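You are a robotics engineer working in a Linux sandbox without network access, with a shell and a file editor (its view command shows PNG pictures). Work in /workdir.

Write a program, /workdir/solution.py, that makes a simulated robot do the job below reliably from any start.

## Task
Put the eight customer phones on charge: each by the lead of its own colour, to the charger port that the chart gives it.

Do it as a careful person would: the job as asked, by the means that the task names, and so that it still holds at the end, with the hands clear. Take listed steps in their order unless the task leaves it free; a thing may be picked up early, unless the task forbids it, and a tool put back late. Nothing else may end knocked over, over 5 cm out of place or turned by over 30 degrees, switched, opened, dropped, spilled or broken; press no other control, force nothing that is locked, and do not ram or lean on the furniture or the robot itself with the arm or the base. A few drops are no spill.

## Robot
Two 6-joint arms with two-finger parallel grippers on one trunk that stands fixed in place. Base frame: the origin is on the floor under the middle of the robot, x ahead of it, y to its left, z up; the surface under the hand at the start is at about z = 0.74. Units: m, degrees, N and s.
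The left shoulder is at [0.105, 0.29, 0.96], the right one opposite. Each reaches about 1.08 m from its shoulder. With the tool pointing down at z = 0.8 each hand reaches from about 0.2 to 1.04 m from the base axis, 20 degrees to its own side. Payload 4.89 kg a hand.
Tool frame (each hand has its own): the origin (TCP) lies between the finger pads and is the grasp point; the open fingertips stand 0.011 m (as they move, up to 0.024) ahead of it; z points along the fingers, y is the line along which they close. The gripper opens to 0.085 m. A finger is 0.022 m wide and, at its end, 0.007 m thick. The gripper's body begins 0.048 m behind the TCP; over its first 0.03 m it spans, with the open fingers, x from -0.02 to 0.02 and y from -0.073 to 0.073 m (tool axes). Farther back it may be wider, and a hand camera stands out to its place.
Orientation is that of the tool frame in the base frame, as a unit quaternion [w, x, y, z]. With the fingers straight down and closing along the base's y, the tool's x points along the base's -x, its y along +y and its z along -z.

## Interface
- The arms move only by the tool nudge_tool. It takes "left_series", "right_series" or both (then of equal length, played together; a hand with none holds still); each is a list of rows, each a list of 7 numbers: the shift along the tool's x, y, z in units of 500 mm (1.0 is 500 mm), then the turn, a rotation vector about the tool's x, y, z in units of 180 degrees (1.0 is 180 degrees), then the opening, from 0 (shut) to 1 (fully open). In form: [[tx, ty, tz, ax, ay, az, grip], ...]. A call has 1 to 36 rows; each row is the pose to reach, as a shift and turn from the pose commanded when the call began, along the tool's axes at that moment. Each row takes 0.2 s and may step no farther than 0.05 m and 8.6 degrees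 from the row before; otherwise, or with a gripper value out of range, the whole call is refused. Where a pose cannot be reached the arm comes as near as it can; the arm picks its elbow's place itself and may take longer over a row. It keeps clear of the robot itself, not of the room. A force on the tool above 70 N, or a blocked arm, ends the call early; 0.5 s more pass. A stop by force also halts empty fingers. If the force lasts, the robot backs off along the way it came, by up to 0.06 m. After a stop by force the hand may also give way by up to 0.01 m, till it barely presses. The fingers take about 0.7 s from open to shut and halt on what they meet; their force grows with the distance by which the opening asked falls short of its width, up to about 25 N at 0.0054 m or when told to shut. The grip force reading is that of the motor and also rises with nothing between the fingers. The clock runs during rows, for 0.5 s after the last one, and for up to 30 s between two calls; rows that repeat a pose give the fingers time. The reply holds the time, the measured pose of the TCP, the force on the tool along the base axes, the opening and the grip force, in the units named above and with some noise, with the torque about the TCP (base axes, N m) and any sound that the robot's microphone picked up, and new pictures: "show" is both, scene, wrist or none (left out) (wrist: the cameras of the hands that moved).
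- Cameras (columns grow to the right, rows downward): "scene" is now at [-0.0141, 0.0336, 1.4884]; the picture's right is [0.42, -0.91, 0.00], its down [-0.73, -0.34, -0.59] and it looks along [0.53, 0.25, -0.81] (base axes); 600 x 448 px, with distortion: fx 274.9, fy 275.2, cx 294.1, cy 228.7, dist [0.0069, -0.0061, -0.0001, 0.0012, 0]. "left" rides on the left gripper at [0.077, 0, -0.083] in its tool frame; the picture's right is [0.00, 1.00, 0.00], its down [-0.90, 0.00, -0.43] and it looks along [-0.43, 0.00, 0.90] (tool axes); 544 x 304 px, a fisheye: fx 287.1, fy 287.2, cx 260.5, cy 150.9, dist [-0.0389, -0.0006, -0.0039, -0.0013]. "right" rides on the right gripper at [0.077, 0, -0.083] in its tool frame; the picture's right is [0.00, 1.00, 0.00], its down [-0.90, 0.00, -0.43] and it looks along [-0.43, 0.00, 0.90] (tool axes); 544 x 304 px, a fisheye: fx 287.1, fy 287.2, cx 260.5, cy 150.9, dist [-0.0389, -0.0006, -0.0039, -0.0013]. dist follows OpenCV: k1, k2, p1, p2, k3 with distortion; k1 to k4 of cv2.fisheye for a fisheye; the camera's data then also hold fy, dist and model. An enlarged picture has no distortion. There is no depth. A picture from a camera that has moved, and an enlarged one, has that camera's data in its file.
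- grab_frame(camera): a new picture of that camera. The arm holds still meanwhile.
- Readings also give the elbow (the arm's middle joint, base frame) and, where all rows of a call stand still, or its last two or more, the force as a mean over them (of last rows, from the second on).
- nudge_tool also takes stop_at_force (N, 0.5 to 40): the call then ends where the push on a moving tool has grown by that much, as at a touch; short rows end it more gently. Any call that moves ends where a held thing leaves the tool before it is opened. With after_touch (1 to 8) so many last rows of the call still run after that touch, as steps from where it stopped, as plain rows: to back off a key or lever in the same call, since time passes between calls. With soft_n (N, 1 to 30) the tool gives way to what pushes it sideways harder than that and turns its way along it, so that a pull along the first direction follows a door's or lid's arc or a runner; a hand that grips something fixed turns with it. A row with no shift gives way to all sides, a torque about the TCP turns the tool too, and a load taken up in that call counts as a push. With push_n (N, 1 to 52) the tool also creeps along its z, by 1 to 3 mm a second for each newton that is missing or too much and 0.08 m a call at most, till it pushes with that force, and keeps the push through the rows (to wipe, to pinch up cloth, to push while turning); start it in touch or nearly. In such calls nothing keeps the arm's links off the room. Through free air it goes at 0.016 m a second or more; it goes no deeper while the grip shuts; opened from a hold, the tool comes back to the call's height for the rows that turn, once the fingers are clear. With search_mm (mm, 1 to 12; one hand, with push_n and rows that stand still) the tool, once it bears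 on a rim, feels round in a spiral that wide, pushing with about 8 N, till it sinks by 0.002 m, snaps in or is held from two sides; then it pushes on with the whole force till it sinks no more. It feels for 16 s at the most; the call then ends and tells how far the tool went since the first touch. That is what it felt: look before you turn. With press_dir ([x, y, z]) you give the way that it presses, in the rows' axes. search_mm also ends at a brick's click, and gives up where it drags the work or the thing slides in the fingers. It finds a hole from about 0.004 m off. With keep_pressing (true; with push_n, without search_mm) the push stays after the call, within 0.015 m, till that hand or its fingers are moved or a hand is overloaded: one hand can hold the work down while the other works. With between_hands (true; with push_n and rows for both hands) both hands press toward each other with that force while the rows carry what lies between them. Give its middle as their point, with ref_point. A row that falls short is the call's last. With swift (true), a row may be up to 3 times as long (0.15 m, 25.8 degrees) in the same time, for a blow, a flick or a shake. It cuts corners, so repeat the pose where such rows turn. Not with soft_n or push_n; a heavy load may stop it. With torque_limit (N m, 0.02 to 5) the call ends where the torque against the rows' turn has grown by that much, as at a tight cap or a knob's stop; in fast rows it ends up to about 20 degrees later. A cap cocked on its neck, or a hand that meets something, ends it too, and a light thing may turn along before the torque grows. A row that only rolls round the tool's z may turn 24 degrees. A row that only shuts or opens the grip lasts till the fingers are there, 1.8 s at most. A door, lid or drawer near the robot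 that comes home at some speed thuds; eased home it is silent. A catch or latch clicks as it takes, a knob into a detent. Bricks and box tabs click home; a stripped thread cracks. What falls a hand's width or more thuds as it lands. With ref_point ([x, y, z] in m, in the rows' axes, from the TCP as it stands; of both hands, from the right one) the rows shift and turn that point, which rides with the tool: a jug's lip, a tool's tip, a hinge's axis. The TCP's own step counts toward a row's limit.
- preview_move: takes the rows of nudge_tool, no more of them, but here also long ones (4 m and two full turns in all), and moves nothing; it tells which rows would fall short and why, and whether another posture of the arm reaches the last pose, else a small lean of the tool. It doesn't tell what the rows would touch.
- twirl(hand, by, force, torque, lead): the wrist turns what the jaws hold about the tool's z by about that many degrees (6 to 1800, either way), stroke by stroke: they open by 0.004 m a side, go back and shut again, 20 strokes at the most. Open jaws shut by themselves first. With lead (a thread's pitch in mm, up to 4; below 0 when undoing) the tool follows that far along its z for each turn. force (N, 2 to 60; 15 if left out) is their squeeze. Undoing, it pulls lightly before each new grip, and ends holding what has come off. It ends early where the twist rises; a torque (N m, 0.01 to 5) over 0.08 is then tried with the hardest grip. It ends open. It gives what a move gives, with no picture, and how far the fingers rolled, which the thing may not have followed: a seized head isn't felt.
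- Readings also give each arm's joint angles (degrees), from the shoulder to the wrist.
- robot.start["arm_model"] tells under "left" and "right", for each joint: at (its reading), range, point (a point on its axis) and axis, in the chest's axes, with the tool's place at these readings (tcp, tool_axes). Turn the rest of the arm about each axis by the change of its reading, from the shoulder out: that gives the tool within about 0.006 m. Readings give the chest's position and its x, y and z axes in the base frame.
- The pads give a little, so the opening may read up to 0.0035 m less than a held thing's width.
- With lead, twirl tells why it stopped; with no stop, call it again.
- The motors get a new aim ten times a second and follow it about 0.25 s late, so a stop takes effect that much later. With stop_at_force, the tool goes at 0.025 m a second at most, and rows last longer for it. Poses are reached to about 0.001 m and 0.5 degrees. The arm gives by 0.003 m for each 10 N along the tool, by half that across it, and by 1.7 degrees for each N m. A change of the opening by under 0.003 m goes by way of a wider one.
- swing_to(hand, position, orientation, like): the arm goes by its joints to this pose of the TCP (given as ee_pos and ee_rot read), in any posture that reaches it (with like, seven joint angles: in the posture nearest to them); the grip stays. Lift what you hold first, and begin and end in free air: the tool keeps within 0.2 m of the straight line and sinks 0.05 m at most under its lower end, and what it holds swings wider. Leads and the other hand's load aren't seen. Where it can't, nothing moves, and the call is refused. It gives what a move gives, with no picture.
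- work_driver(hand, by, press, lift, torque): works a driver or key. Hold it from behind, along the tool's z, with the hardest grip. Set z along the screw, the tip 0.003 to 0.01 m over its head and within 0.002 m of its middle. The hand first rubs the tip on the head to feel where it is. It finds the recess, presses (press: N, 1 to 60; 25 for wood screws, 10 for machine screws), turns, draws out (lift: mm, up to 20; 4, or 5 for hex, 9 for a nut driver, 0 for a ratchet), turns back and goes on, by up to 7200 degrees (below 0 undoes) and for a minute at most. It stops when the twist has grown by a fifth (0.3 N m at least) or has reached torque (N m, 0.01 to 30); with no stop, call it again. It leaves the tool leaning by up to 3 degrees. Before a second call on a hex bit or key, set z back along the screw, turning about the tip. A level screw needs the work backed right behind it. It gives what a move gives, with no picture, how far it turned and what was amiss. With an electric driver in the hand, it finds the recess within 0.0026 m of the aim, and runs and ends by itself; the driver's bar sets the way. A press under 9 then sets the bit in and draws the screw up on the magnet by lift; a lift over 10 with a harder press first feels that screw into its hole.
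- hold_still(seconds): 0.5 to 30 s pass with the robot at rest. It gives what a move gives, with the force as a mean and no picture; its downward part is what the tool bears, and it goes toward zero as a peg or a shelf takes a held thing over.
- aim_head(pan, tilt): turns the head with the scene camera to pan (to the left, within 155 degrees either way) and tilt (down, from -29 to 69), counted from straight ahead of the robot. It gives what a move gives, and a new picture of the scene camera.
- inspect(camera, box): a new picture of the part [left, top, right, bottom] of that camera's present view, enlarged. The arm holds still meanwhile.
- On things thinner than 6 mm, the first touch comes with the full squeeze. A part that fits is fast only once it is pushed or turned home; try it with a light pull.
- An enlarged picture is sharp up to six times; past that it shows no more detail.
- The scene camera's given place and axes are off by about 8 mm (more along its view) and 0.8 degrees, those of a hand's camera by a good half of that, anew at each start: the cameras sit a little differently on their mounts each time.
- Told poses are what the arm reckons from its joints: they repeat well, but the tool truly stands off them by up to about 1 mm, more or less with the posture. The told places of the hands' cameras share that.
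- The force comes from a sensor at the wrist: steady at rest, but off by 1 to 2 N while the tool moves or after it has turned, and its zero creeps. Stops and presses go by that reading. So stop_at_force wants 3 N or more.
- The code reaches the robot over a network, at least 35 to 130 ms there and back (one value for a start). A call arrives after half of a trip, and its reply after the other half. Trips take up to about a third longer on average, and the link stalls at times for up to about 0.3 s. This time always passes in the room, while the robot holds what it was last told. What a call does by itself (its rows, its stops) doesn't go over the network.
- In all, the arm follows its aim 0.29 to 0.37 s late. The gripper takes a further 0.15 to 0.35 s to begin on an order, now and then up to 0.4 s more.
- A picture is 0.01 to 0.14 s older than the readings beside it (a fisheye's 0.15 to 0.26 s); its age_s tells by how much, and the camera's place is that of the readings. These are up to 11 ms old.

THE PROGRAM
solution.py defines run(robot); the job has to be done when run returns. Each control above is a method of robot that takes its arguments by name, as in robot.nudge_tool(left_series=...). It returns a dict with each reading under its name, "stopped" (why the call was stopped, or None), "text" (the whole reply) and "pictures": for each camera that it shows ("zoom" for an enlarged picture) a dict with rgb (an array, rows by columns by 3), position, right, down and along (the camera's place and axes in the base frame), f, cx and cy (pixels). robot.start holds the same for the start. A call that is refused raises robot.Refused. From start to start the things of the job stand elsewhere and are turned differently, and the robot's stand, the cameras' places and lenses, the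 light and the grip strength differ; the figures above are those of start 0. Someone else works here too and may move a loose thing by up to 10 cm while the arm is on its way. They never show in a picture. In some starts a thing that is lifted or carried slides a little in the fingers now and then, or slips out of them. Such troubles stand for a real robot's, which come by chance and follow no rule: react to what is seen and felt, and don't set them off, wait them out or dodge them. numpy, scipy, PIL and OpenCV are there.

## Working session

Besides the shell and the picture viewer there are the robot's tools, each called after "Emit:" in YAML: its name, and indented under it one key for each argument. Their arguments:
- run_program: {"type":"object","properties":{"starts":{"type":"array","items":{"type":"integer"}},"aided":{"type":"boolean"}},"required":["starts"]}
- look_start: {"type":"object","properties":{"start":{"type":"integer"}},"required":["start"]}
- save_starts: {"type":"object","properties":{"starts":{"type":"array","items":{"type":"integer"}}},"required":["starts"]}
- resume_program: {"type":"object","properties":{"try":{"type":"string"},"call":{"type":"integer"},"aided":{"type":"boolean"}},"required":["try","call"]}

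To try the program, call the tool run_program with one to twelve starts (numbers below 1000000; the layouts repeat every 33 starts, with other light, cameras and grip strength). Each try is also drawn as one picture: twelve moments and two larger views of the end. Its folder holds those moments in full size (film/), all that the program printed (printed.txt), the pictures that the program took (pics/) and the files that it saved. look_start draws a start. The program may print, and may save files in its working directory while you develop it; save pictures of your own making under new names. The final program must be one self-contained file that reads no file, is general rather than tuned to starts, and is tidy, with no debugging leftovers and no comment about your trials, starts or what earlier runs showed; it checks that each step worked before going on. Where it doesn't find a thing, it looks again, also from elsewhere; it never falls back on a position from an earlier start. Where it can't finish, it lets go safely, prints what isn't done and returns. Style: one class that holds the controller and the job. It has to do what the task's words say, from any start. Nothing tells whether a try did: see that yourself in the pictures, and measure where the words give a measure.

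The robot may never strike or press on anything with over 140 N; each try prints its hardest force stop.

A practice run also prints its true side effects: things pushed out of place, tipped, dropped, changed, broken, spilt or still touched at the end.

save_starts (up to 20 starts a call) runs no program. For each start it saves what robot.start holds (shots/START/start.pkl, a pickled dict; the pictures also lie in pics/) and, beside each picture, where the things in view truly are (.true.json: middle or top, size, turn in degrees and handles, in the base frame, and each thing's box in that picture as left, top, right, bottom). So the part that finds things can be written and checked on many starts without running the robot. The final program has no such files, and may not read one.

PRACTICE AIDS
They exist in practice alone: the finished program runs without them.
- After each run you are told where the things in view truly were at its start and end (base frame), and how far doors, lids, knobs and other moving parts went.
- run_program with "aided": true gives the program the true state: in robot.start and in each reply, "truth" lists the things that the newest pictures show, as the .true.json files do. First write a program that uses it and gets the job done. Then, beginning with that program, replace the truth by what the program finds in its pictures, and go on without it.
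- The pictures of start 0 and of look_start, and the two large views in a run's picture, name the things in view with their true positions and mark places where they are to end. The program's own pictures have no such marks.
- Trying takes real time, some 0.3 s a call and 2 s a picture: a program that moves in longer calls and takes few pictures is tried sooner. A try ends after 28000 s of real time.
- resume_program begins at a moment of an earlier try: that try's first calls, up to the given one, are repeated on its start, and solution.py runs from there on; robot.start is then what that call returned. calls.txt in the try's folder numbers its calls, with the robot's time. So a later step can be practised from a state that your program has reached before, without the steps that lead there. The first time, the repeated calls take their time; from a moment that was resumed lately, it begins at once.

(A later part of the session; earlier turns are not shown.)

Emit:
run_program:
  starts: [101,102,103,105,107,108,112,114,116,118,122,124]

```text
start 101: the program ran to its end; ended at 940 s after 462 calls; force stops 0; side effects: none; picture: runs/013_start101/film.png
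truly, at the start (base frame, m): red lead middle [0.862, 0.517, 0.744]; red charger plug middle [0.856, 0.417, 0.745], turned 7.0 degrees; red phone plug middle [0.894, 0.422, 0.744], turned 33.0 degrees; blue lead middle [0.813, 0.479, 0.742]; blue charger plug middle [0.747, 0.402, 0.744], turned -30.0 degrees; blue phone plug middle [0.78, 0.384, 0.744], turned 74.0 degrees; yellow lead middle [0.632, 0.483, 0.742]; yellow charger plug middle [0.622, 0.382, 0.744], turned 6.0 degrees; yellow phone plug middle [0.66, 0.384, 0.745], turned -37.0 degrees; green lead middle [0.479, 0.368, 0.742]; green charger plug middle [0.444, 0.273, 0.744], turned -9.0 degrees; green phone plug middle [0.482, 0.267, 0.744], turned 84.0 degrees; white lead middle [0.483, 0.023, 0.742]; white charger plug middle [0.512, 0.12, 0.744], turned -28.0 degrees; white phone plug middle [0.546, 0.102, 0.744], turned 54.0 degrees; orange lead middle [0.658, -0.081, 0.742]
truly, at the end (base frame, m): red lead middle [0.687, 0.32, 0.855]; red charger plug middle [0.628, 0.279, 0.814], turned -90.0 degrees; red phone plug middle [0.738, 0.323, 0.893], turned 91.0 degrees; blue lead middle [0.689, 0.339, 0.898]; blue charger plug middle [0.628, 0.309, 0.814], turned 89.0 degrees; blue phone plug middle [0.738, 0.289, 0.897], turned 92.0 degrees; yellow lead middle [0.698, 0.27, 0.88]; yellow charger plug middle [0.629, 0.219, 0.814], turned -90.0 degrees; yellow phone plug middle [0.738, 0.254, 0.873], turned -45.0 degrees; green lead middle [0.669, 0.248, 0.879]; green charger plug middle [0.628, 0.249, 0.814], turned -89.0 degrees; green phone plug middle [0.738, 0.221, 0.893], turned 90.0 degrees; white lead middle [0.677, 0.147, 0.87]; white charger plug middle [0.629, 0.129, 0.814],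 turned 89.0 degrees; white phone plug middle [0.738, 0.187, 0.897], turned -90.0 degrees; orange lead middle [0.661, 0.181, 0.877]
All eight phones are on charge.
END seated 16 pics 118 real 2384 lay:blph lay:grph lay:puph |940|

start 102: the program ran to its end; ended at 1288 s after 684 calls; force stops 0; side effects: none; picture: runs/013_start102/film.png
truly, at the start (base frame, m): red lead middle [0.889, 0.466, 0.743]; red charger plug middle [0.861, 0.369, 0.744], turned -5.0 degrees; red phone plug middle [0.899, 0.365, 0.744], turned 130.0 degrees; blue lead middle [0.858, 0.509, 0.743]; blue charger plug middle [0.784, 0.438, 0.744], turned -37.0 degrees; blue phone plug middle [0.814, 0.421, 0.745], turned -127.0 degrees; yellow lead middle [0.767, 0.494, 0.742]; yellow charger plug middle [0.694, 0.424, 0.744], turned -36.0 degrees; yellow phone plug middle [0.724, 0.401, 0.745], turned -128.0 degrees; green lead middle [0.577, 0.373, 0.742]; green charger plug middle [0.545, 0.277, 0.744], turned -7.0 degrees; green phone plug middle [0.583, 0.272, 0.744], turned 86.0 degrees; white lead middle [0.587, -0.078, 0.742]; white charger plug middle [0.518, -0.005, 0.744], turned 32.0 degrees; white phone plug middle [0.55, 0.015, 0.744], turned 114.0 degrees; orange lead middle [0.763, -0.057, 0.742]
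truly, at the end (base frame, m): red lead middle [0.765, 0.304, 0.864]; red charger plug middle [0.678, 0.279, 0.813], turned -90.0 degrees; red phone plug middle [0.788, 0.323, 0.893], turned -91.0 degrees; blue lead middle [0.759, 0.285, 0.868]; blue charger plug middle [0.678, 0.309, 0.814], turned -88.0 degrees; blue phone plug middle [0.789, 0.289, 0.897], turned -90.0 degrees; yellow lead middle [0.745, 0.268, 0.888]; yellow charger plug middle [0.678, 0.219, 0.813], turned -89.0 degrees; yellow phone plug middle [0.788, 0.254, 0.873], turned -16.0 degrees; green lead middle [0.717, 0.216, 0.854]; green charger plug middle [0.678, 0.249, 0.814], turned -90.0 degrees; green phone plug middle [0.788, 0.221, 0.893], turned -92.0 degrees; white lead middle [0.745, 0.189, 0.881]; white charger plug middle [0.679, 0.128, 0.814], turned 90.0 degrees; white phone plug middle [0.788, 0.187, 0.897], turned -91.0 degrees; orange lead middle [0.762, 0.171, 0.854]
The blue lead: no free way for the arm.
The pink lead: its plug did not go into the socket.
The pink lead: the arm did not arrive (stopped in row 1 (right hand): the held thing left the tool; the commanded pose is now the measured one).
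All eight phones are on charge.
END seated 16 pics 166 real 2976 T:no_free_way_for lay:whph lay:whph lay:whph lay:whph lay:whph lay:whph lay:whph lay:puph MISS:pich T:its_plug_did_not T:the_arm_did_not |1288|

start 103: the program ran to its end; ended at 1019 s after 544 calls; force stops 0; side effects: none; picture: runs/013_start103/film.png
truly, at the start (base frame, m): red lead middle [0.714, 0.609, 0.742]; red charger plug middle [0.72, 0.508, 0.744], turned 15.0 degrees; red phone plug middle [0.757, 0.518, 0.744], turned 111.0 degrees; blue lead middle [0.681, 0.52, 0.742]; blue phone plug middle [0.747, 0.441, 0.744], turned 149.0 degrees; yellow lead middle [0.575, 0.641, 0.742]; yellow charger plug middle [0.541, 0.563, 0.744], turned -29.0 degrees; yellow phone plug middle [0.573, 0.543, 0.745], turned -48.0 degrees; green lead middle [0.454, 0.626, 0.742]; green charger plug middle [0.424, 0.53, 0.744], turned -7.0 degrees; green phone plug middle [0.461, 0.526, 0.744], turned 86.0 degrees; white lead middle [0.441, -0.025, 0.742]; white charger plug middle [0.46, 0.074, 0.744], turned -22.0 degrees; white phone plug middle [0.495, 0.06, 0.744], turned 25.0 degrees; orange lead middle [0.504, 0.119, 0.742]; orange charger plug middle [0.434, 0.194, 0.744], turned 20.0 degrees
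truly, at the end (base frame, m): red lead middle [0.629, 0.392, 0.865]; red charger plug middle [0.528, 0.38, 0.814], turned -90.0 degrees; red phone plug middle [0.638, 0.423, 0.893], turned 90.0 degrees; blue lead middle [0.597, 0.428, 0.892]; blue charger plug middle [0.528, 0.409, 0.814], turned 90.0 degrees; blue phone plug middle [0.638, 0.389, 0.897], turned -90.0 degrees; yellow lead middle [0.587, 0.358, 0.86]; yellow charger plug middle [0.529, 0.32, 0.814], turned -91.0 degrees; yellow phone plug middle [0.639, 0.355, 0.873], turned -73.0 degrees; green lead middle [0.609, 0.347, 0.897]; green charger plug middle [0.528, 0.349, 0.813], turned -90.0 degrees; green phone plug middle [0.638, 0.32, 0.893], turned -87.0 degrees; white lead middle [0.578, 0.255, 0.862]; white charger plug middle [0.529, 0.229, 0.814], turned 90.0 degrees; white phone plug middle [0.639, 0.287, 0.898], turned -90.0 degrees; orange lead middle [0.613, 0.271, 0.88]
The green lead: it has shifted in the fingers.
The pink lead: the fingers did not close on it.
All eight phones are on charge.
END seated 16 pics 145 real 2544 T:it_has_shifted_in lay:grph T:the_fingers_did_not lay:piph lay:piph lay:piph |1019|

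start 105: the program ran to its end; ended at 1508 s after 765 calls; force stops 3, the hardest at 100 N; side effects: wj purple phone tipped; wj purple lead b is still touched; wj pink phone is still touched; wj purple lead is still touched; wj pink lead is still touched; picture: runs/013_start105/film.png
truly, at the start (base frame, m): red lead middle [0.84, 0.556, 0.743]; red charger plug middle [0.869, 0.464, 0.745], turned 31.0 degrees; red phone plug middle [0.905, 0.474, 0.744], turned 131.0 degrees; blue lead middle [0.863, 0.452, 0.742]; yellow lead middle [0.752, 0.52, 0.742]; yellow charger plug middle [0.757, 0.419, 0.744], turned 14.0 degrees; yellow phone plug middle [0.794, 0.426, 0.745], turned -29.0 degrees; green lead middle [0.484, 0.493, 0.742]; green charger plug middle [0.5, 0.393, 0.744], turned 20.0 degrees; green phone plug middle [0.535, 0.406, 0.744], turned 113.0 degrees; white lead middle [0.56, -0.016, 0.742]; white charger plug middle [0.497, 0.063, 0.744], turned 28.0 degrees; white phone plug middle [0.53, 0.08, 0.744], turned 110.0 degrees; orange lead middle [0.672, -0.077, 0.742]; orange charger plug middle [0.638, 0.018, 0.744], turned 8.0 degrees; orange phone plug middle [0.676, 0.025, 0.745], turned -10.0 degrees
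truly, at the end (base frame, m): red lead middle [0.73, 0.333, 0.88]; red charger plug middle [0.63, 0.329, 0.814], turned -90.0 degrees; red phone plug middle [0.738, 0.373, 0.893], turned 90.0 degrees; blue lead middle [0.699, 0.382, 0.873]; blue charger plug middle [0.628, 0.359, 0.814], turned -90.0 degrees; blue phone plug middle [0.738, 0.339, 0.897], turned 91.0 degrees; yellow lead middle [0.681, 0.327, 0.876]; yellow charger plug middle [0.628, 0.269, 0.814], turned -90.0 degrees; yellow phone plug middle [0.738, 0.305, 0.873], turned -17.0 degrees; green lead middle [0.692, 0.295, 0.867]; green charger plug middle [0.627, 0.299, 0.814], turned -90.0 degrees; green phone plug middle [0.737, 0.271, 0.894], turned 93.0 degrees; white lead middle [0.697, 0.243, 0.892]; white charger plug middle [0.629, 0.179, 0.814], turned 89.0 degrees; white phone plug middle [0.738, 0.237, 0.897], turned 91.0 degrees; orange lead middle [0.68, 0.187, 0.862]
The purple lead: its plug did not go into the socket.
The purple lead: a finger came down on something.
The purple lead: its plug did not go into the socket.
The purple lead: its plug did not go into the socket.
The purple lead: its plug did not go into the socket.
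The purple lead: its plug did not go into the socket.
The purple lead: its plug did not go into the socket.
The pink lead: its plug did not go into the socket.
END seated 15 pics 210 real 4012 lay:blph lay:whph lay:puph MISS:puph MISS:puph MISS:puph T:its_plug_did_not lay:puph T:a_finger_came_down MISS:puph MISS:puph MISS:puph T:its_plug_did_not lay:puph MISS:puph MISS:puph MISS:puph T:its_plug_did_not lay:puph MISS:puph MISS:puph MISS:puph T:its_plug_did_not lay:puph MISS:puph T:its_plug_did_not lay:puph MISS:puph T:its_plug_did_not lay:puph MISS:piph T:its_plug_did_not lay:piph MISS:puph MISS:puph TIMEOUT |1508|

start 107: the program ran to its end; ended at 1502 s after 780 calls; force stops 1, the hardest at 70 N; side effects: wj pink lead b is still touched; picture: runs/013_start107/film.png
truly, at the start (base frame, m): red lead middle [0.898, 0.594, 0.742]; red charger plug middle [0.895, 0.493, 0.744], turned 9.0 degrees; red phone plug middle [0.932, 0.499, 0.744], turned 101.0 degrees; blue lead middle [0.837, 0.483, 0.742]; blue phone plug middle [0.9, 0.407, 0.744], turned 127.0 degrees; yellow lead middle [0.758, 0.61, 0.742]; yellow charger plug middle [0.702, 0.526, 0.744], turned -23.0 degrees; yellow phone plug middle [0.737, 0.51, 0.745], turned -65.0 degrees; green lead middle [0.575, 0.535, 0.742]; green charger plug middle [0.553, 0.436, 0.744], turned -1.0 degrees; green phone plug middle [0.591, 0.435, 0.744], turned 92.0 degrees; white lead middle [0.572, 0.116, 0.742]; white charger plug middle [0.549, 0.214, 0.744], turned 3.0 degrees; white phone plug middle [0.587, 0.215, 0.744], turned 85.0 degrees; orange lead middle [0.722, 0.017, 0.743]; orange charger plug middle [0.709, 0.117, 0.744], turned -2.0 degrees
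truly, at the end (base frame, m): red lead middle [0.786, 0.418, 0.877]; red charger plug middle [0.679, 0.379, 0.816], turned -90.0 degrees; red phone plug middle [0.788, 0.423, 0.893], turned 90.0 degrees; blue lead middle [0.749, 0.432, 0.878]; blue phone plug middle [0.788, 0.389, 0.897], turned 92.0 degrees; yellow lead middle [0.773, 0.343, 0.855]; yellow charger plug middle [0.678, 0.32, 0.814], turned -90.0 degrees; yellow phone plug middle [0.788, 0.355, 0.873], turned -18.0 degrees; green lead middle [0.454, 0.325, 0.749]; green charger plug middle [0.523, 0.32, 0.747], turned -163.0 degrees; green phone plug middle [0.454, 0.471, 0.749], turned 148.0 degrees; white lead middle [0.74, 0.243, 0.877]; white charger plug middle [0.679, 0.228, 0.814], turned 90.0 degrees; white phone plug middle [0.788, 0.287, 0.897], turned -91.0 degrees; orange lead middle [0.719, 0.289, 0.872]; purple lead middle [0.753, 0.216, 0.881]
The red lead: it has shifted in the fingers.
The green lead: no free way for the arm.
The green lead: it slipped out of the fingers.
The purple lead: the fingers did not close on it.
The purple lead: it slipped out of the fingers.
END seated 13 pics 184 real 3271 lay:reph lay:reph lay:reph T:it_has_shifted_in lay:reph lay:reph lay:reph lay:blph lay:blph lay:blph lay:blph lay:blph lay:blph MISS:grch MISS:grch UNPLUG:grch T:no_free_way_for MISS:grch T:it_slipped_out_of lay:grph lay:grph lay:orph T:the_fingers_did_not T:it_slipped_out_of MISS:puph TIMEOUT |1501|

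start 108: the program ran to its end; ended at 829 s after 443 calls; force stops 0; side effects: none; picture: runs/013_start108/film.png
truly, at the start (base frame, m): red lead middle [0.766, 0.581, 0.742]; red charger plug middle [0.78, 0.485, 0.744], turned 20.0 degrees; red phone plug middle [0.805, 0.488, 0.744], turned 110.0 degrees; blue lead middle [0.693, 0.535, 0.742]; blue charger plug middle [0.687, 0.436, 0.744], turned 5.0 degrees; blue phone plug middle [0.722, 0.437, 0.744], turned 133.0 degrees; yellow lead middle [0.612, 0.583, 0.742]; yellow charger plug middle [0.586, 0.485, 0.744], turned 5.0 degrees; yellow phone plug middle [0.624, 0.487, 0.745], turned -169.0 degrees; green lead middle [0.442, 0.527, 0.742]; green charger plug middle [0.406, 0.432, 0.744], turned -10.0 degrees; green phone plug middle [0.443, 0.426, 0.744], turned 83.0 degrees; white lead middle [0.433, 0.101, 0.742]; white charger plug middle [0.474, 0.193, 0.744], turned -35.0 degrees; white phone plug middle [0.505, 0.171, 0.744], turned 47.0 degrees; orange lead middle [0.556, -0.012, 0.742]
truly, at the end (base frame, m): red lead middle [0.677, 0.346, 0.877]; red charger plug middle [0.578, 0.33, 0.814], turned -91.0 degrees; red phone plug middle [0.687, 0.373, 0.893], turned 89.0 degrees; blue lead middle [0.647, 0.383, 0.878]; blue charger plug middle [0.578, 0.359, 0.814], turned -89.0 degrees; blue phone plug middle [0.688, 0.339, 0.897], turned 90.0 degrees; yellow lead middle [0.618, 0.299, 0.857]; yellow charger plug middle [0.578, 0.27, 0.814], turned -91.0 degrees; yellow phone plug middle [0.688, 0.305, 0.873], turned 74.0 degrees; green lead middle [0.598, 0.294, 0.893]; green charger plug middle [0.578, 0.299, 0.813], turned -90.0 degrees; green phone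 plug middle [0.689, 0.271, 0.893], turned 89.0 degrees; white lead middle [0.663, 0.156, 0.876]; white charger plug middle [0.578, 0.179, 0.814], turned 91.0 degrees; white phone plug middle [0.689, 0.233, 0.897], turned -90.0 degrees; orange lead middle [0.654, 0.256, 0.894]
All eight phones are on charge.
END seated 16 pics 113 real 2226 lay:blph lay:puph |829|

start 112: the program ran to its end; ended at 1504 s after 841 calls; force stops 0; side effects: none; picture: runs/013_start112/film.png
truly, at the start (base frame, m): red lead middle [0.761, 0.561, 0.742]; red charger plug middle [0.785, 0.463, 0.744], turned 25.0 degrees; red phone plug middle [0.819, 0.479, 0.744], turned 116.0 degrees; blue lead middle [0.703, 0.531, 0.742]; blue charger plug middle [0.703, 0.43, 0.744], turned 11.0 degrees; blue phone plug middle [0.74, 0.437, 0.744], turned 99.0 degrees; yellow lead middle [0.593, 0.522, 0.742]; yellow charger plug middle [0.621, 0.424, 0.744], turned 26.0 degrees; yellow phone plug middle [0.655, 0.44, 0.745], turned -16.0 degrees; green lead middle [0.503, 0.555, 0.742]; green charger plug middle [0.44, 0.476, 0.744], turned -28.0 degrees; green phone plug middle [0.474, 0.458, 0.744], turned 65.0 degrees; white lead middle [0.544, -0.006, 0.743]; white charger plug middle [0.477, 0.068, 0.744], turned 31.0 degrees; white phone plug middle [0.509, 0.089, 0.744], turned -163.0 degrees; orange lead middle [0.576, -0.089, 0.742]
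truly, at the end (base frame, m): red lead middle [0.674, 0.363, 0.873]; red charger plug middle [0.579, 0.329, 0.814], turned -90.0 degrees; red phone plug middle [0.688, 0.373, 0.893], turned 93.0 degrees; blue lead middle [0.649, 0.382, 0.876]; blue charger plug middle [0.578, 0.359, 0.814], turned -90.0 degrees; blue phone plug middle [0.688, 0.339, 0.897], turned 92.0 degrees; yellow lead middle [0.672, 0.299, 0.876]; yellow charger plug middle [0.578, 0.268, 0.814], turned -90.0 degrees; yellow phone plug middle [0.688, 0.306, 0.873], turned 74.0 degrees; green lead middle [0.514, 0.318, 0.783]; green charger plug middle [0.578, 0.299, 0.814], turned -90.0 degrees; green phone plug middle [0.377, 0.265, 0.745], turned -68.0 degrees; white lead middle [0.626, 0.206, 0.871]; white charger plug middle [0.578, 0.179, 0.814], turned 88.0 degrees; white phone plug middle [0.689, 0.237, 0.898], turned 91.0 degrees; orange lead middle [0.661, 0.218, 0.875]
The white lead: it slipped out of the fingers.
END seated 15 pics 214 real 3427 lay:blph lay:grph lay:grph lay:grph lay:grph lay:grph lay:grph lay:grph lay:grph MISS:whph T:it_slipped_out_of UNPLUG:whch lay:whph lay:orph MISS:puph MISS:puph lay:grph lay:grph lay:grph lay:grph lay:grph lay:grph lay:grph lay:grph lay:grph lay:grph lay:grph TIMEOUT |1503|

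start 114: the program ran to its end; ended at 1508 s after 848 calls; force stops 5, the hardest at 83 N; side effects: wj white phone tipped; wj pink lead a is still touched; picture: runs/013_start114/film.png
truly, at the start (base frame, m): red lead middle [0.778, 0.584, 0.742]; red charger plug middle [0.726, 0.497, 0.745], turned -20.0 degrees; red phone plug middle [0.762, 0.484, 0.744], turned 80.0 degrees; blue lead middle [0.685, 0.48, 0.743]; blue charger plug middle [0.73, 0.424, 0.744], turned 1.0 degrees; blue phone plug middle [0.768, 0.425, 0.744], turned 142.0 degrees; yellow lead middle [0.601, 0.519, 0.742]; yellow charger plug middle [0.635, 0.423, 0.744], turned 30.0 degrees; yellow phone plug middle [0.669, 0.442, 0.745], turned -57.0 degrees; green lead middle [0.452, 0.541, 0.742]; green charger plug middle [0.448, 0.441, 0.744], turned 9.0 degrees; green phone plug middle [0.486, 0.446, 0.744], turned 102.0 degrees; white lead middle [0.433, -0.005, 0.742]; white charger plug middle [0.402, 0.09, 0.744], turned 8.0 degrees; white phone plug middle [0.439, 0.095, 0.744], turned 89.0 degrees; orange lead middle [0.546, -0.065, 0.743]
truly, at the end (base frame, m): red lead middle [0.57, 0.376, 0.864]; red charger plug middle [0.528, 0.33, 0.814], turned -91.0 degrees; red phone plug middle [0.638, 0.373, 0.893], turned 93.0 degrees; blue lead middle [0.562, 0.382, 0.891]; blue charger plug middle [0.528, 0.359, 0.814], turned 92.0 degrees; blue phone plug middle [0.638, 0.34, 0.897], turned 93.0 degrees; yellow lead middle [0.563, 0.311, 0.859]; yellow charger plug middle [0.528, 0.269, 0.814], turned 92.0 degrees; yellow phone plug middle [0.638, 0.305, 0.873], turned -17.0 degrees; green lead middle [0.56, 0.299, 0.874]; green charger plug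 middle [0.528, 0.299, 0.814], turned -90.0 degrees; green phone plug middle [0.638, 0.271, 0.893], turned 92.0 degrees; white lead middle [0.559, 0.164, 0.863]; white charger plug middle [0.493, 0.163, 0.778], turned -79.0 degrees; white phone plug middle [0.616, 0.149, 0.876], turned 63.0 degrees; orange lead middle [0.605, 0.195, 0.87]
The blue lead: no free way for the arm.
The white lead: its plug did not go into the socket.
The white lead has come out of the charger.
The white lead: its plug did not go into the socket.
The white lead has come out of the charger.
The orange lead: the fingers did not close on it.
The white lead: there is no room to lay it out.
The pink lead has come out of the charger.
The white lead was not found where it can be gripped.
END seated 12 pics 251 real 3582 T:no_free_way_for lay:grph lay:grph lay:whph MISS:whph T:its_plug_did_not lay:whph lay:whph lay:whph lay:whph MISS:whph MISS:whph MISS:whph T:its_plug_did_not lay:whph MISS:whch lay:whph T:the_fingers_did_not MISS:orph lay:puph lay:piph UNPLUG:whch T:there_is_no_room CABLE:whch CABLE:whch CABLE:whch CABLE:whch UNPLUG:piph lay:piph TIMEOUT |1508|

start 116: the program ran to its end; ended at 1501 s after 790 calls; force stops 0; side effects: wj pink phone tipped; wj purple lead is still touched; picture: runs/013_start116/film.png
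truly, at the start (base frame, m): red lead middle [0.834, 0.597, 0.742]; red charger plug middle [0.823, 0.505, 0.744], turned 2.0 degrees; red phone plug middle [0.861, 0.507, 0.744], turned 124.0 degrees; blue lead middle [0.756, 0.542, 0.742]; blue charger plug middle [0.757, 0.441, 0.744], turned 11.0 degrees; blue phone plug middle [0.794, 0.448, 0.744], turned 104.0 degrees; yellow lead middle [0.677, 0.585, 0.742]; yellow charger plug middle [0.653, 0.496, 0.744], turned -15.0 degrees; yellow phone plug middle [0.689, 0.485, 0.745], turned -65.0 degrees; green lead middle [0.572, 0.536, 0.742]; green charger plug middle [0.514, 0.452, 0.744], turned -23.0 degrees; green phone plug middle [0.549, 0.438, 0.744], turned 70.0 degrees; white lead middle [0.546, -0.086, 0.742]; white charger plug middle [0.548, 0.014, 0.744], turned -12.0 degrees; white phone plug middle [0.585, 0.006, 0.744], turned 69.0 degrees; orange lead middle [0.63, -0.051, 0.742]
truly, at the end (base frame, m): red lead middle [0.731, 0.342, 0.884]; red charger plug middle [0.628, 0.33, 0.814], turned -91.0 degrees; red phone plug middle [0.738, 0.373, 0.893], turned 91.0 degrees; blue lead middle [0.7, 0.379, 0.874]; blue charger plug middle [0.628, 0.359, 0.814], turned -90.0 degrees; blue phone plug middle [0.737, 0.339, 0.897], turned 91.0 degrees; yellow lead middle [0.687, 0.316, 0.864]; yellow charger plug middle [0.629, 0.269, 0.814], turned -91.0 degrees; yellow phone plug middle [0.738, 0.304, 0.875], turned -63.0 degrees; green lead middle [0.658, 0.313, 0.894]; green charger plug middle [0.628, 0.299, 0.814], turned -91.0 degrees; green phone plug middle [0.738, 0.271, 0.893], turned 88.0 degrees; white lead middle [0.683, 0.195, 0.874]; white charger plug middle [0.629, 0.179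, 0.814], turned 90.0 degrees; white phone plug middle [0.739, 0.237, 0.897], turned -92.0 degrees; orange lead middle [0.682, 0.184, 0.88]
The pink lead: its plug did not go into the socket.
The pink lead: its plug did not go into the socket.
The pink lead: its plug did not go into the socket.
The pink lead: its plug did not go into the socket.
The pink lead: its plug did not go into the socket.
The pink lead: its plug did not go into the socket.
The pink lead: its plug did not go into the socket.
END seated 15 pics 212 real 4053 lay:blph lay:puph lay:puph lay:puph MISS:piph T:its_plug_did_not lay:piph MISS:piph T:its_plug_did_not lay:piph lay:piph MISS:piph MISS:piph MISS:piph T:its_plug_did_not lay:piph MISS:piph MISS:piph MISS:piph T:its_plug_did_not lay:piph MISS:piph MISS:piph MISS:piph T:its_plug_did_not lay:piph MISS:piph MISS:piph MISS:piph T:its_plug_did_not lay:piph lay:piph MISS:piph MISS:piph MISS:piph T:its_plug_did_not lay:piph TIMEOUT |1500|

start 118: the program ran to its end; ended at 1501 s after 910 calls; force stops 0; side effects: none; picture: runs/013_start118/film.png
truly, at the start (base frame, m): red lead middle [0.87, 0.503, 0.742]; red charger plug middle [0.837, 0.407, 0.744], turned -8.0 degrees; red phone plug middle [0.875, 0.402, 0.744], turned 84.0 degrees; blue lead middle [0.74, 0.552, 0.742]; blue charger plug middle [0.709, 0.469, 0.744], turned -4.0 degrees; blue phone plug middle [0.747, 0.467, 0.744], turned 125.0 degrees; yellow lead middle [0.681, 0.475, 0.742]; yellow charger plug middle [0.698, 0.39, 0.744], turned -4.0 degrees; yellow phone plug middle [0.736, 0.387, 0.745], turned 179.0 degrees; green lead middle [0.547, 0.373, 0.742]; green charger plug middle [0.523, 0.275, 0.744], turned -3.0 degrees; green phone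 plug middle [0.561, 0.273, 0.744], turned 91.0 degrees; white lead middle [0.501, 0.041, 0.742]; white charger plug middle [0.479, 0.14, 0.744], turned 2.0 degrees; white phone plug middle [0.517, 0.141, 0.744], turned 83.0 degrees; orange lead middle [0.656, -0.083, 0.742]
truly, at the end (base frame, m): red lead middle [0.699, 0.318, 0.851]; red charger plug middle [0.628, 0.278, 0.814], turned -91.0 degrees; red phone plug middle [0.739, 0.323, 0.893], turned 92.0 degrees; blue lead middle [0.665, 0.294, 0.864]; blue charger plug middle [0.628, 0.309, 0.814], turned -89.0 degrees; blue phone plug middle [0.738, 0.289, 0.897], turned 92.0 degrees; yellow lead middle [0.701, 0.187, 0.88]; yellow charger plug middle [0.628, 0.219, 0.814], turned -91.0 degrees; yellow phone plug middle [0.737, 0.255, 0.873], turned -11.0 degrees; green lead middle [0.576, 0.301, 0.792]; green charger plug middle [0.628, 0.249, 0.814], turned -89.0 degrees; green phone plug middle [0.437, 0.304, 0.746], turned -129.0 degrees; white lead middle [0.673, 0.149, 0.871]; white charger plug middle [0.628, 0.129, 0.814], turned 90.0 degrees; white phone plug middle [0.739, 0.187, 0.897], turned -92.0 degrees; orange lead middle [0.674, 0.138, 0.863]
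The green lead: there is no room to lay it out.
END seated 15 pics 231 real 3346 lay:blph lay:blph lay:grph lay:grph lay:grph T:there_is_no_room lay:grph lay:grph lay:grph lay:grph lay:grph lay:grph lay:puph lay:piph lay:grph lay:grph lay:grph lay:grph lay:grph lay:grph lay:grph lay:grph lay:grph lay:grph lay:grph lay:grph lay:grph lay:grph lay:grph lay:grph lay:grph lay:grph lay:grph lay:grph lay:grph lay:grph TIMEOUT |1501|

start 122: the program ran to its end; ended at 759 s after 403 calls; force stops 0; side effects: none; picture: runs/013_start122/film.png
truly, at the start (base frame, m): red lead middle [0.852, 0.593, 0.742]; red charger plug middle [0.855, 0.492, 0.744], turned 13.0 degrees; red phone plug middle [0.892, 0.501, 0.744], turned 105.0 degrees; blue lead middle [0.755, 0.694, 0.748]; blue charger plug middle [0.714, 0.612, 0.744], turned -12.0 degrees; blue phone plug middle [0.751, 0.604, 0.744], turned 138.0 degrees; yellow lead middle [0.765, 0.638, 0.742]; yellow charger plug middle [0.727, 0.544, 0.744], turned -11.0 degrees; yellow phone plug middle [0.764, 0.535, 0.745], turned -100.0 degrees; green lead middle [0.536, 0.553, 0.742]; green charger plug middle [0.467, 0.479, 0.744], turned -32.0 degrees; green phone plug middle [0.499, 0.459, 0.744], turned 61.0 degrees; white lead middle [0.619, 0.012, 0.743]; white charger plug middle [0.577, 0.102, 0.744], turned 16.0 degrees; white phone plug middle [0.604, 0.111, 0.745], turned -71.0 degrees; orange lead middle [0.651, 0.075, 0.742]
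truly, at the end (base frame, m): red lead middle [0.701, 0.477, 0.879]; red charger plug middle [0.629, 0.429, 0.814], turned -91.0 degrees; red phone plug middle [0.738, 0.474, 0.893], turned 93.0 degrees; blue lead middle [0.72, 0.455, 0.898]; blue charger plug middle [0.628, 0.459, 0.814], turned -90.0 degrees; blue phone plug middle [0.738, 0.437, 0.897], turned -88.0 degrees; yellow lead middle [0.674, 0.417, 0.87]; yellow charger plug middle [0.628, 0.369, 0.814], turned -90.0 degrees; yellow phone plug middle [0.738, 0.405, 0.873], turned 102.0 degrees; green lead middle [0.696, 0.368, 0.869]; green charger plug middle [0.628, 0.399, 0.813], turned -89.0 degrees; green phone plug middle [0.738, 0.371, 0.893], turned -92.0 degrees; white lead middle [0.684, 0.291, 0.875]; white charger plug middle [0.628, 0.279, 0.814], turned 90.0 degrees; white phone plug middle [0.739, 0.337, 0.897], turned -93.0 degrees; orange lead middle [0.696, 0.358, 0.889]
All eight phones are on charge.
END seated 16 pics 98 real 2011 lay:puph |759|

start 124: the program ran to its end; ended at 1139 s after 590 calls; force stops 0; side effects: none; picture: runs/013_start124/film.png
truly, at the start (base frame, m): red lead middle [0.793, 0.502, 0.743]; red charger plug middle [0.725, 0.421, 0.745], turned -30.0 degrees; red phone plug middle [0.788, 0.4, 0.744], turned 9.0 degrees; blue lead middle [0.736, 0.439, 0.742]; blue charger plug middle [0.717, 0.337, 0.744], turned 1.0 degrees; blue phone plug middle [0.758, 0.343, 0.744], turned 131.0 degrees; yellow lead middle [0.407, 0.436, 0.744]; yellow charger plug middle [0.455, 0.348, 0.744], turned 37.0 degrees; yellow phone plug middle [0.485, 0.368, 0.745], turned -141.0 degrees; green lead middle [0.379, 0.446, 0.744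]; green charger plug middle [0.339, 0.353, 0.745], turned -8.0 degrees; green phone plug middle [0.378, 0.344, 0.745], turned -102.0 degrees; white lead middle [0.334, 0.005, 0.742]; white charger plug middle [0.357, 0.103, 0.744], turned -24.0 degrees; white phone plug middle [0.392, 0.087, 0.744], turned 57.0 degrees; orange lead middle [0.676, -0.047, 0.76]
truly, at the end (base frame, m): red lead middle [0.627, 0.292, 0.876]; red charger plug middle [0.528, 0.279, 0.814], turned -90.0 degrees; red phone plug middle [0.638, 0.323, 0.893], turned 91.0 degrees; blue lead middle [0.559, 0.295, 0.889]; blue charger plug middle [0.528, 0.309, 0.815], turned -88.0 degrees; blue phone plug middle [0.637, 0.288, 0.897], turned 92.0 degrees; yellow lead middle [0.625, 0.262, 0.859]; yellow charger plug middle [0.528, 0.219, 0.814], turned -90.0 degrees; yellow phone plug middle [0.638, 0.255, 0.873], turned 168.0 degrees; green lead middle [0.628, 0.233, 0.868]; green charger plug middle [0.528, 0.249, 0.813], turned -89.0 degrees; green phone plug middle [0.638, 0.221, 0.893], turned -88.0 degrees; white lead middle [0.576, 0.148, 0.866]; white charger plug middle [0.529, 0.128, 0.814], turned 91.0 degrees; white phone plug middle [0.637, 0.187, 0.897], turned -93.0 degrees; orange lead middle [0.597, 0.198, 0.885]
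All eight phones are on charge.
END seated 16 pics 152 real 2772 UNPLUG:yech lay:grph lay:orph MISS:orch |1139|
```

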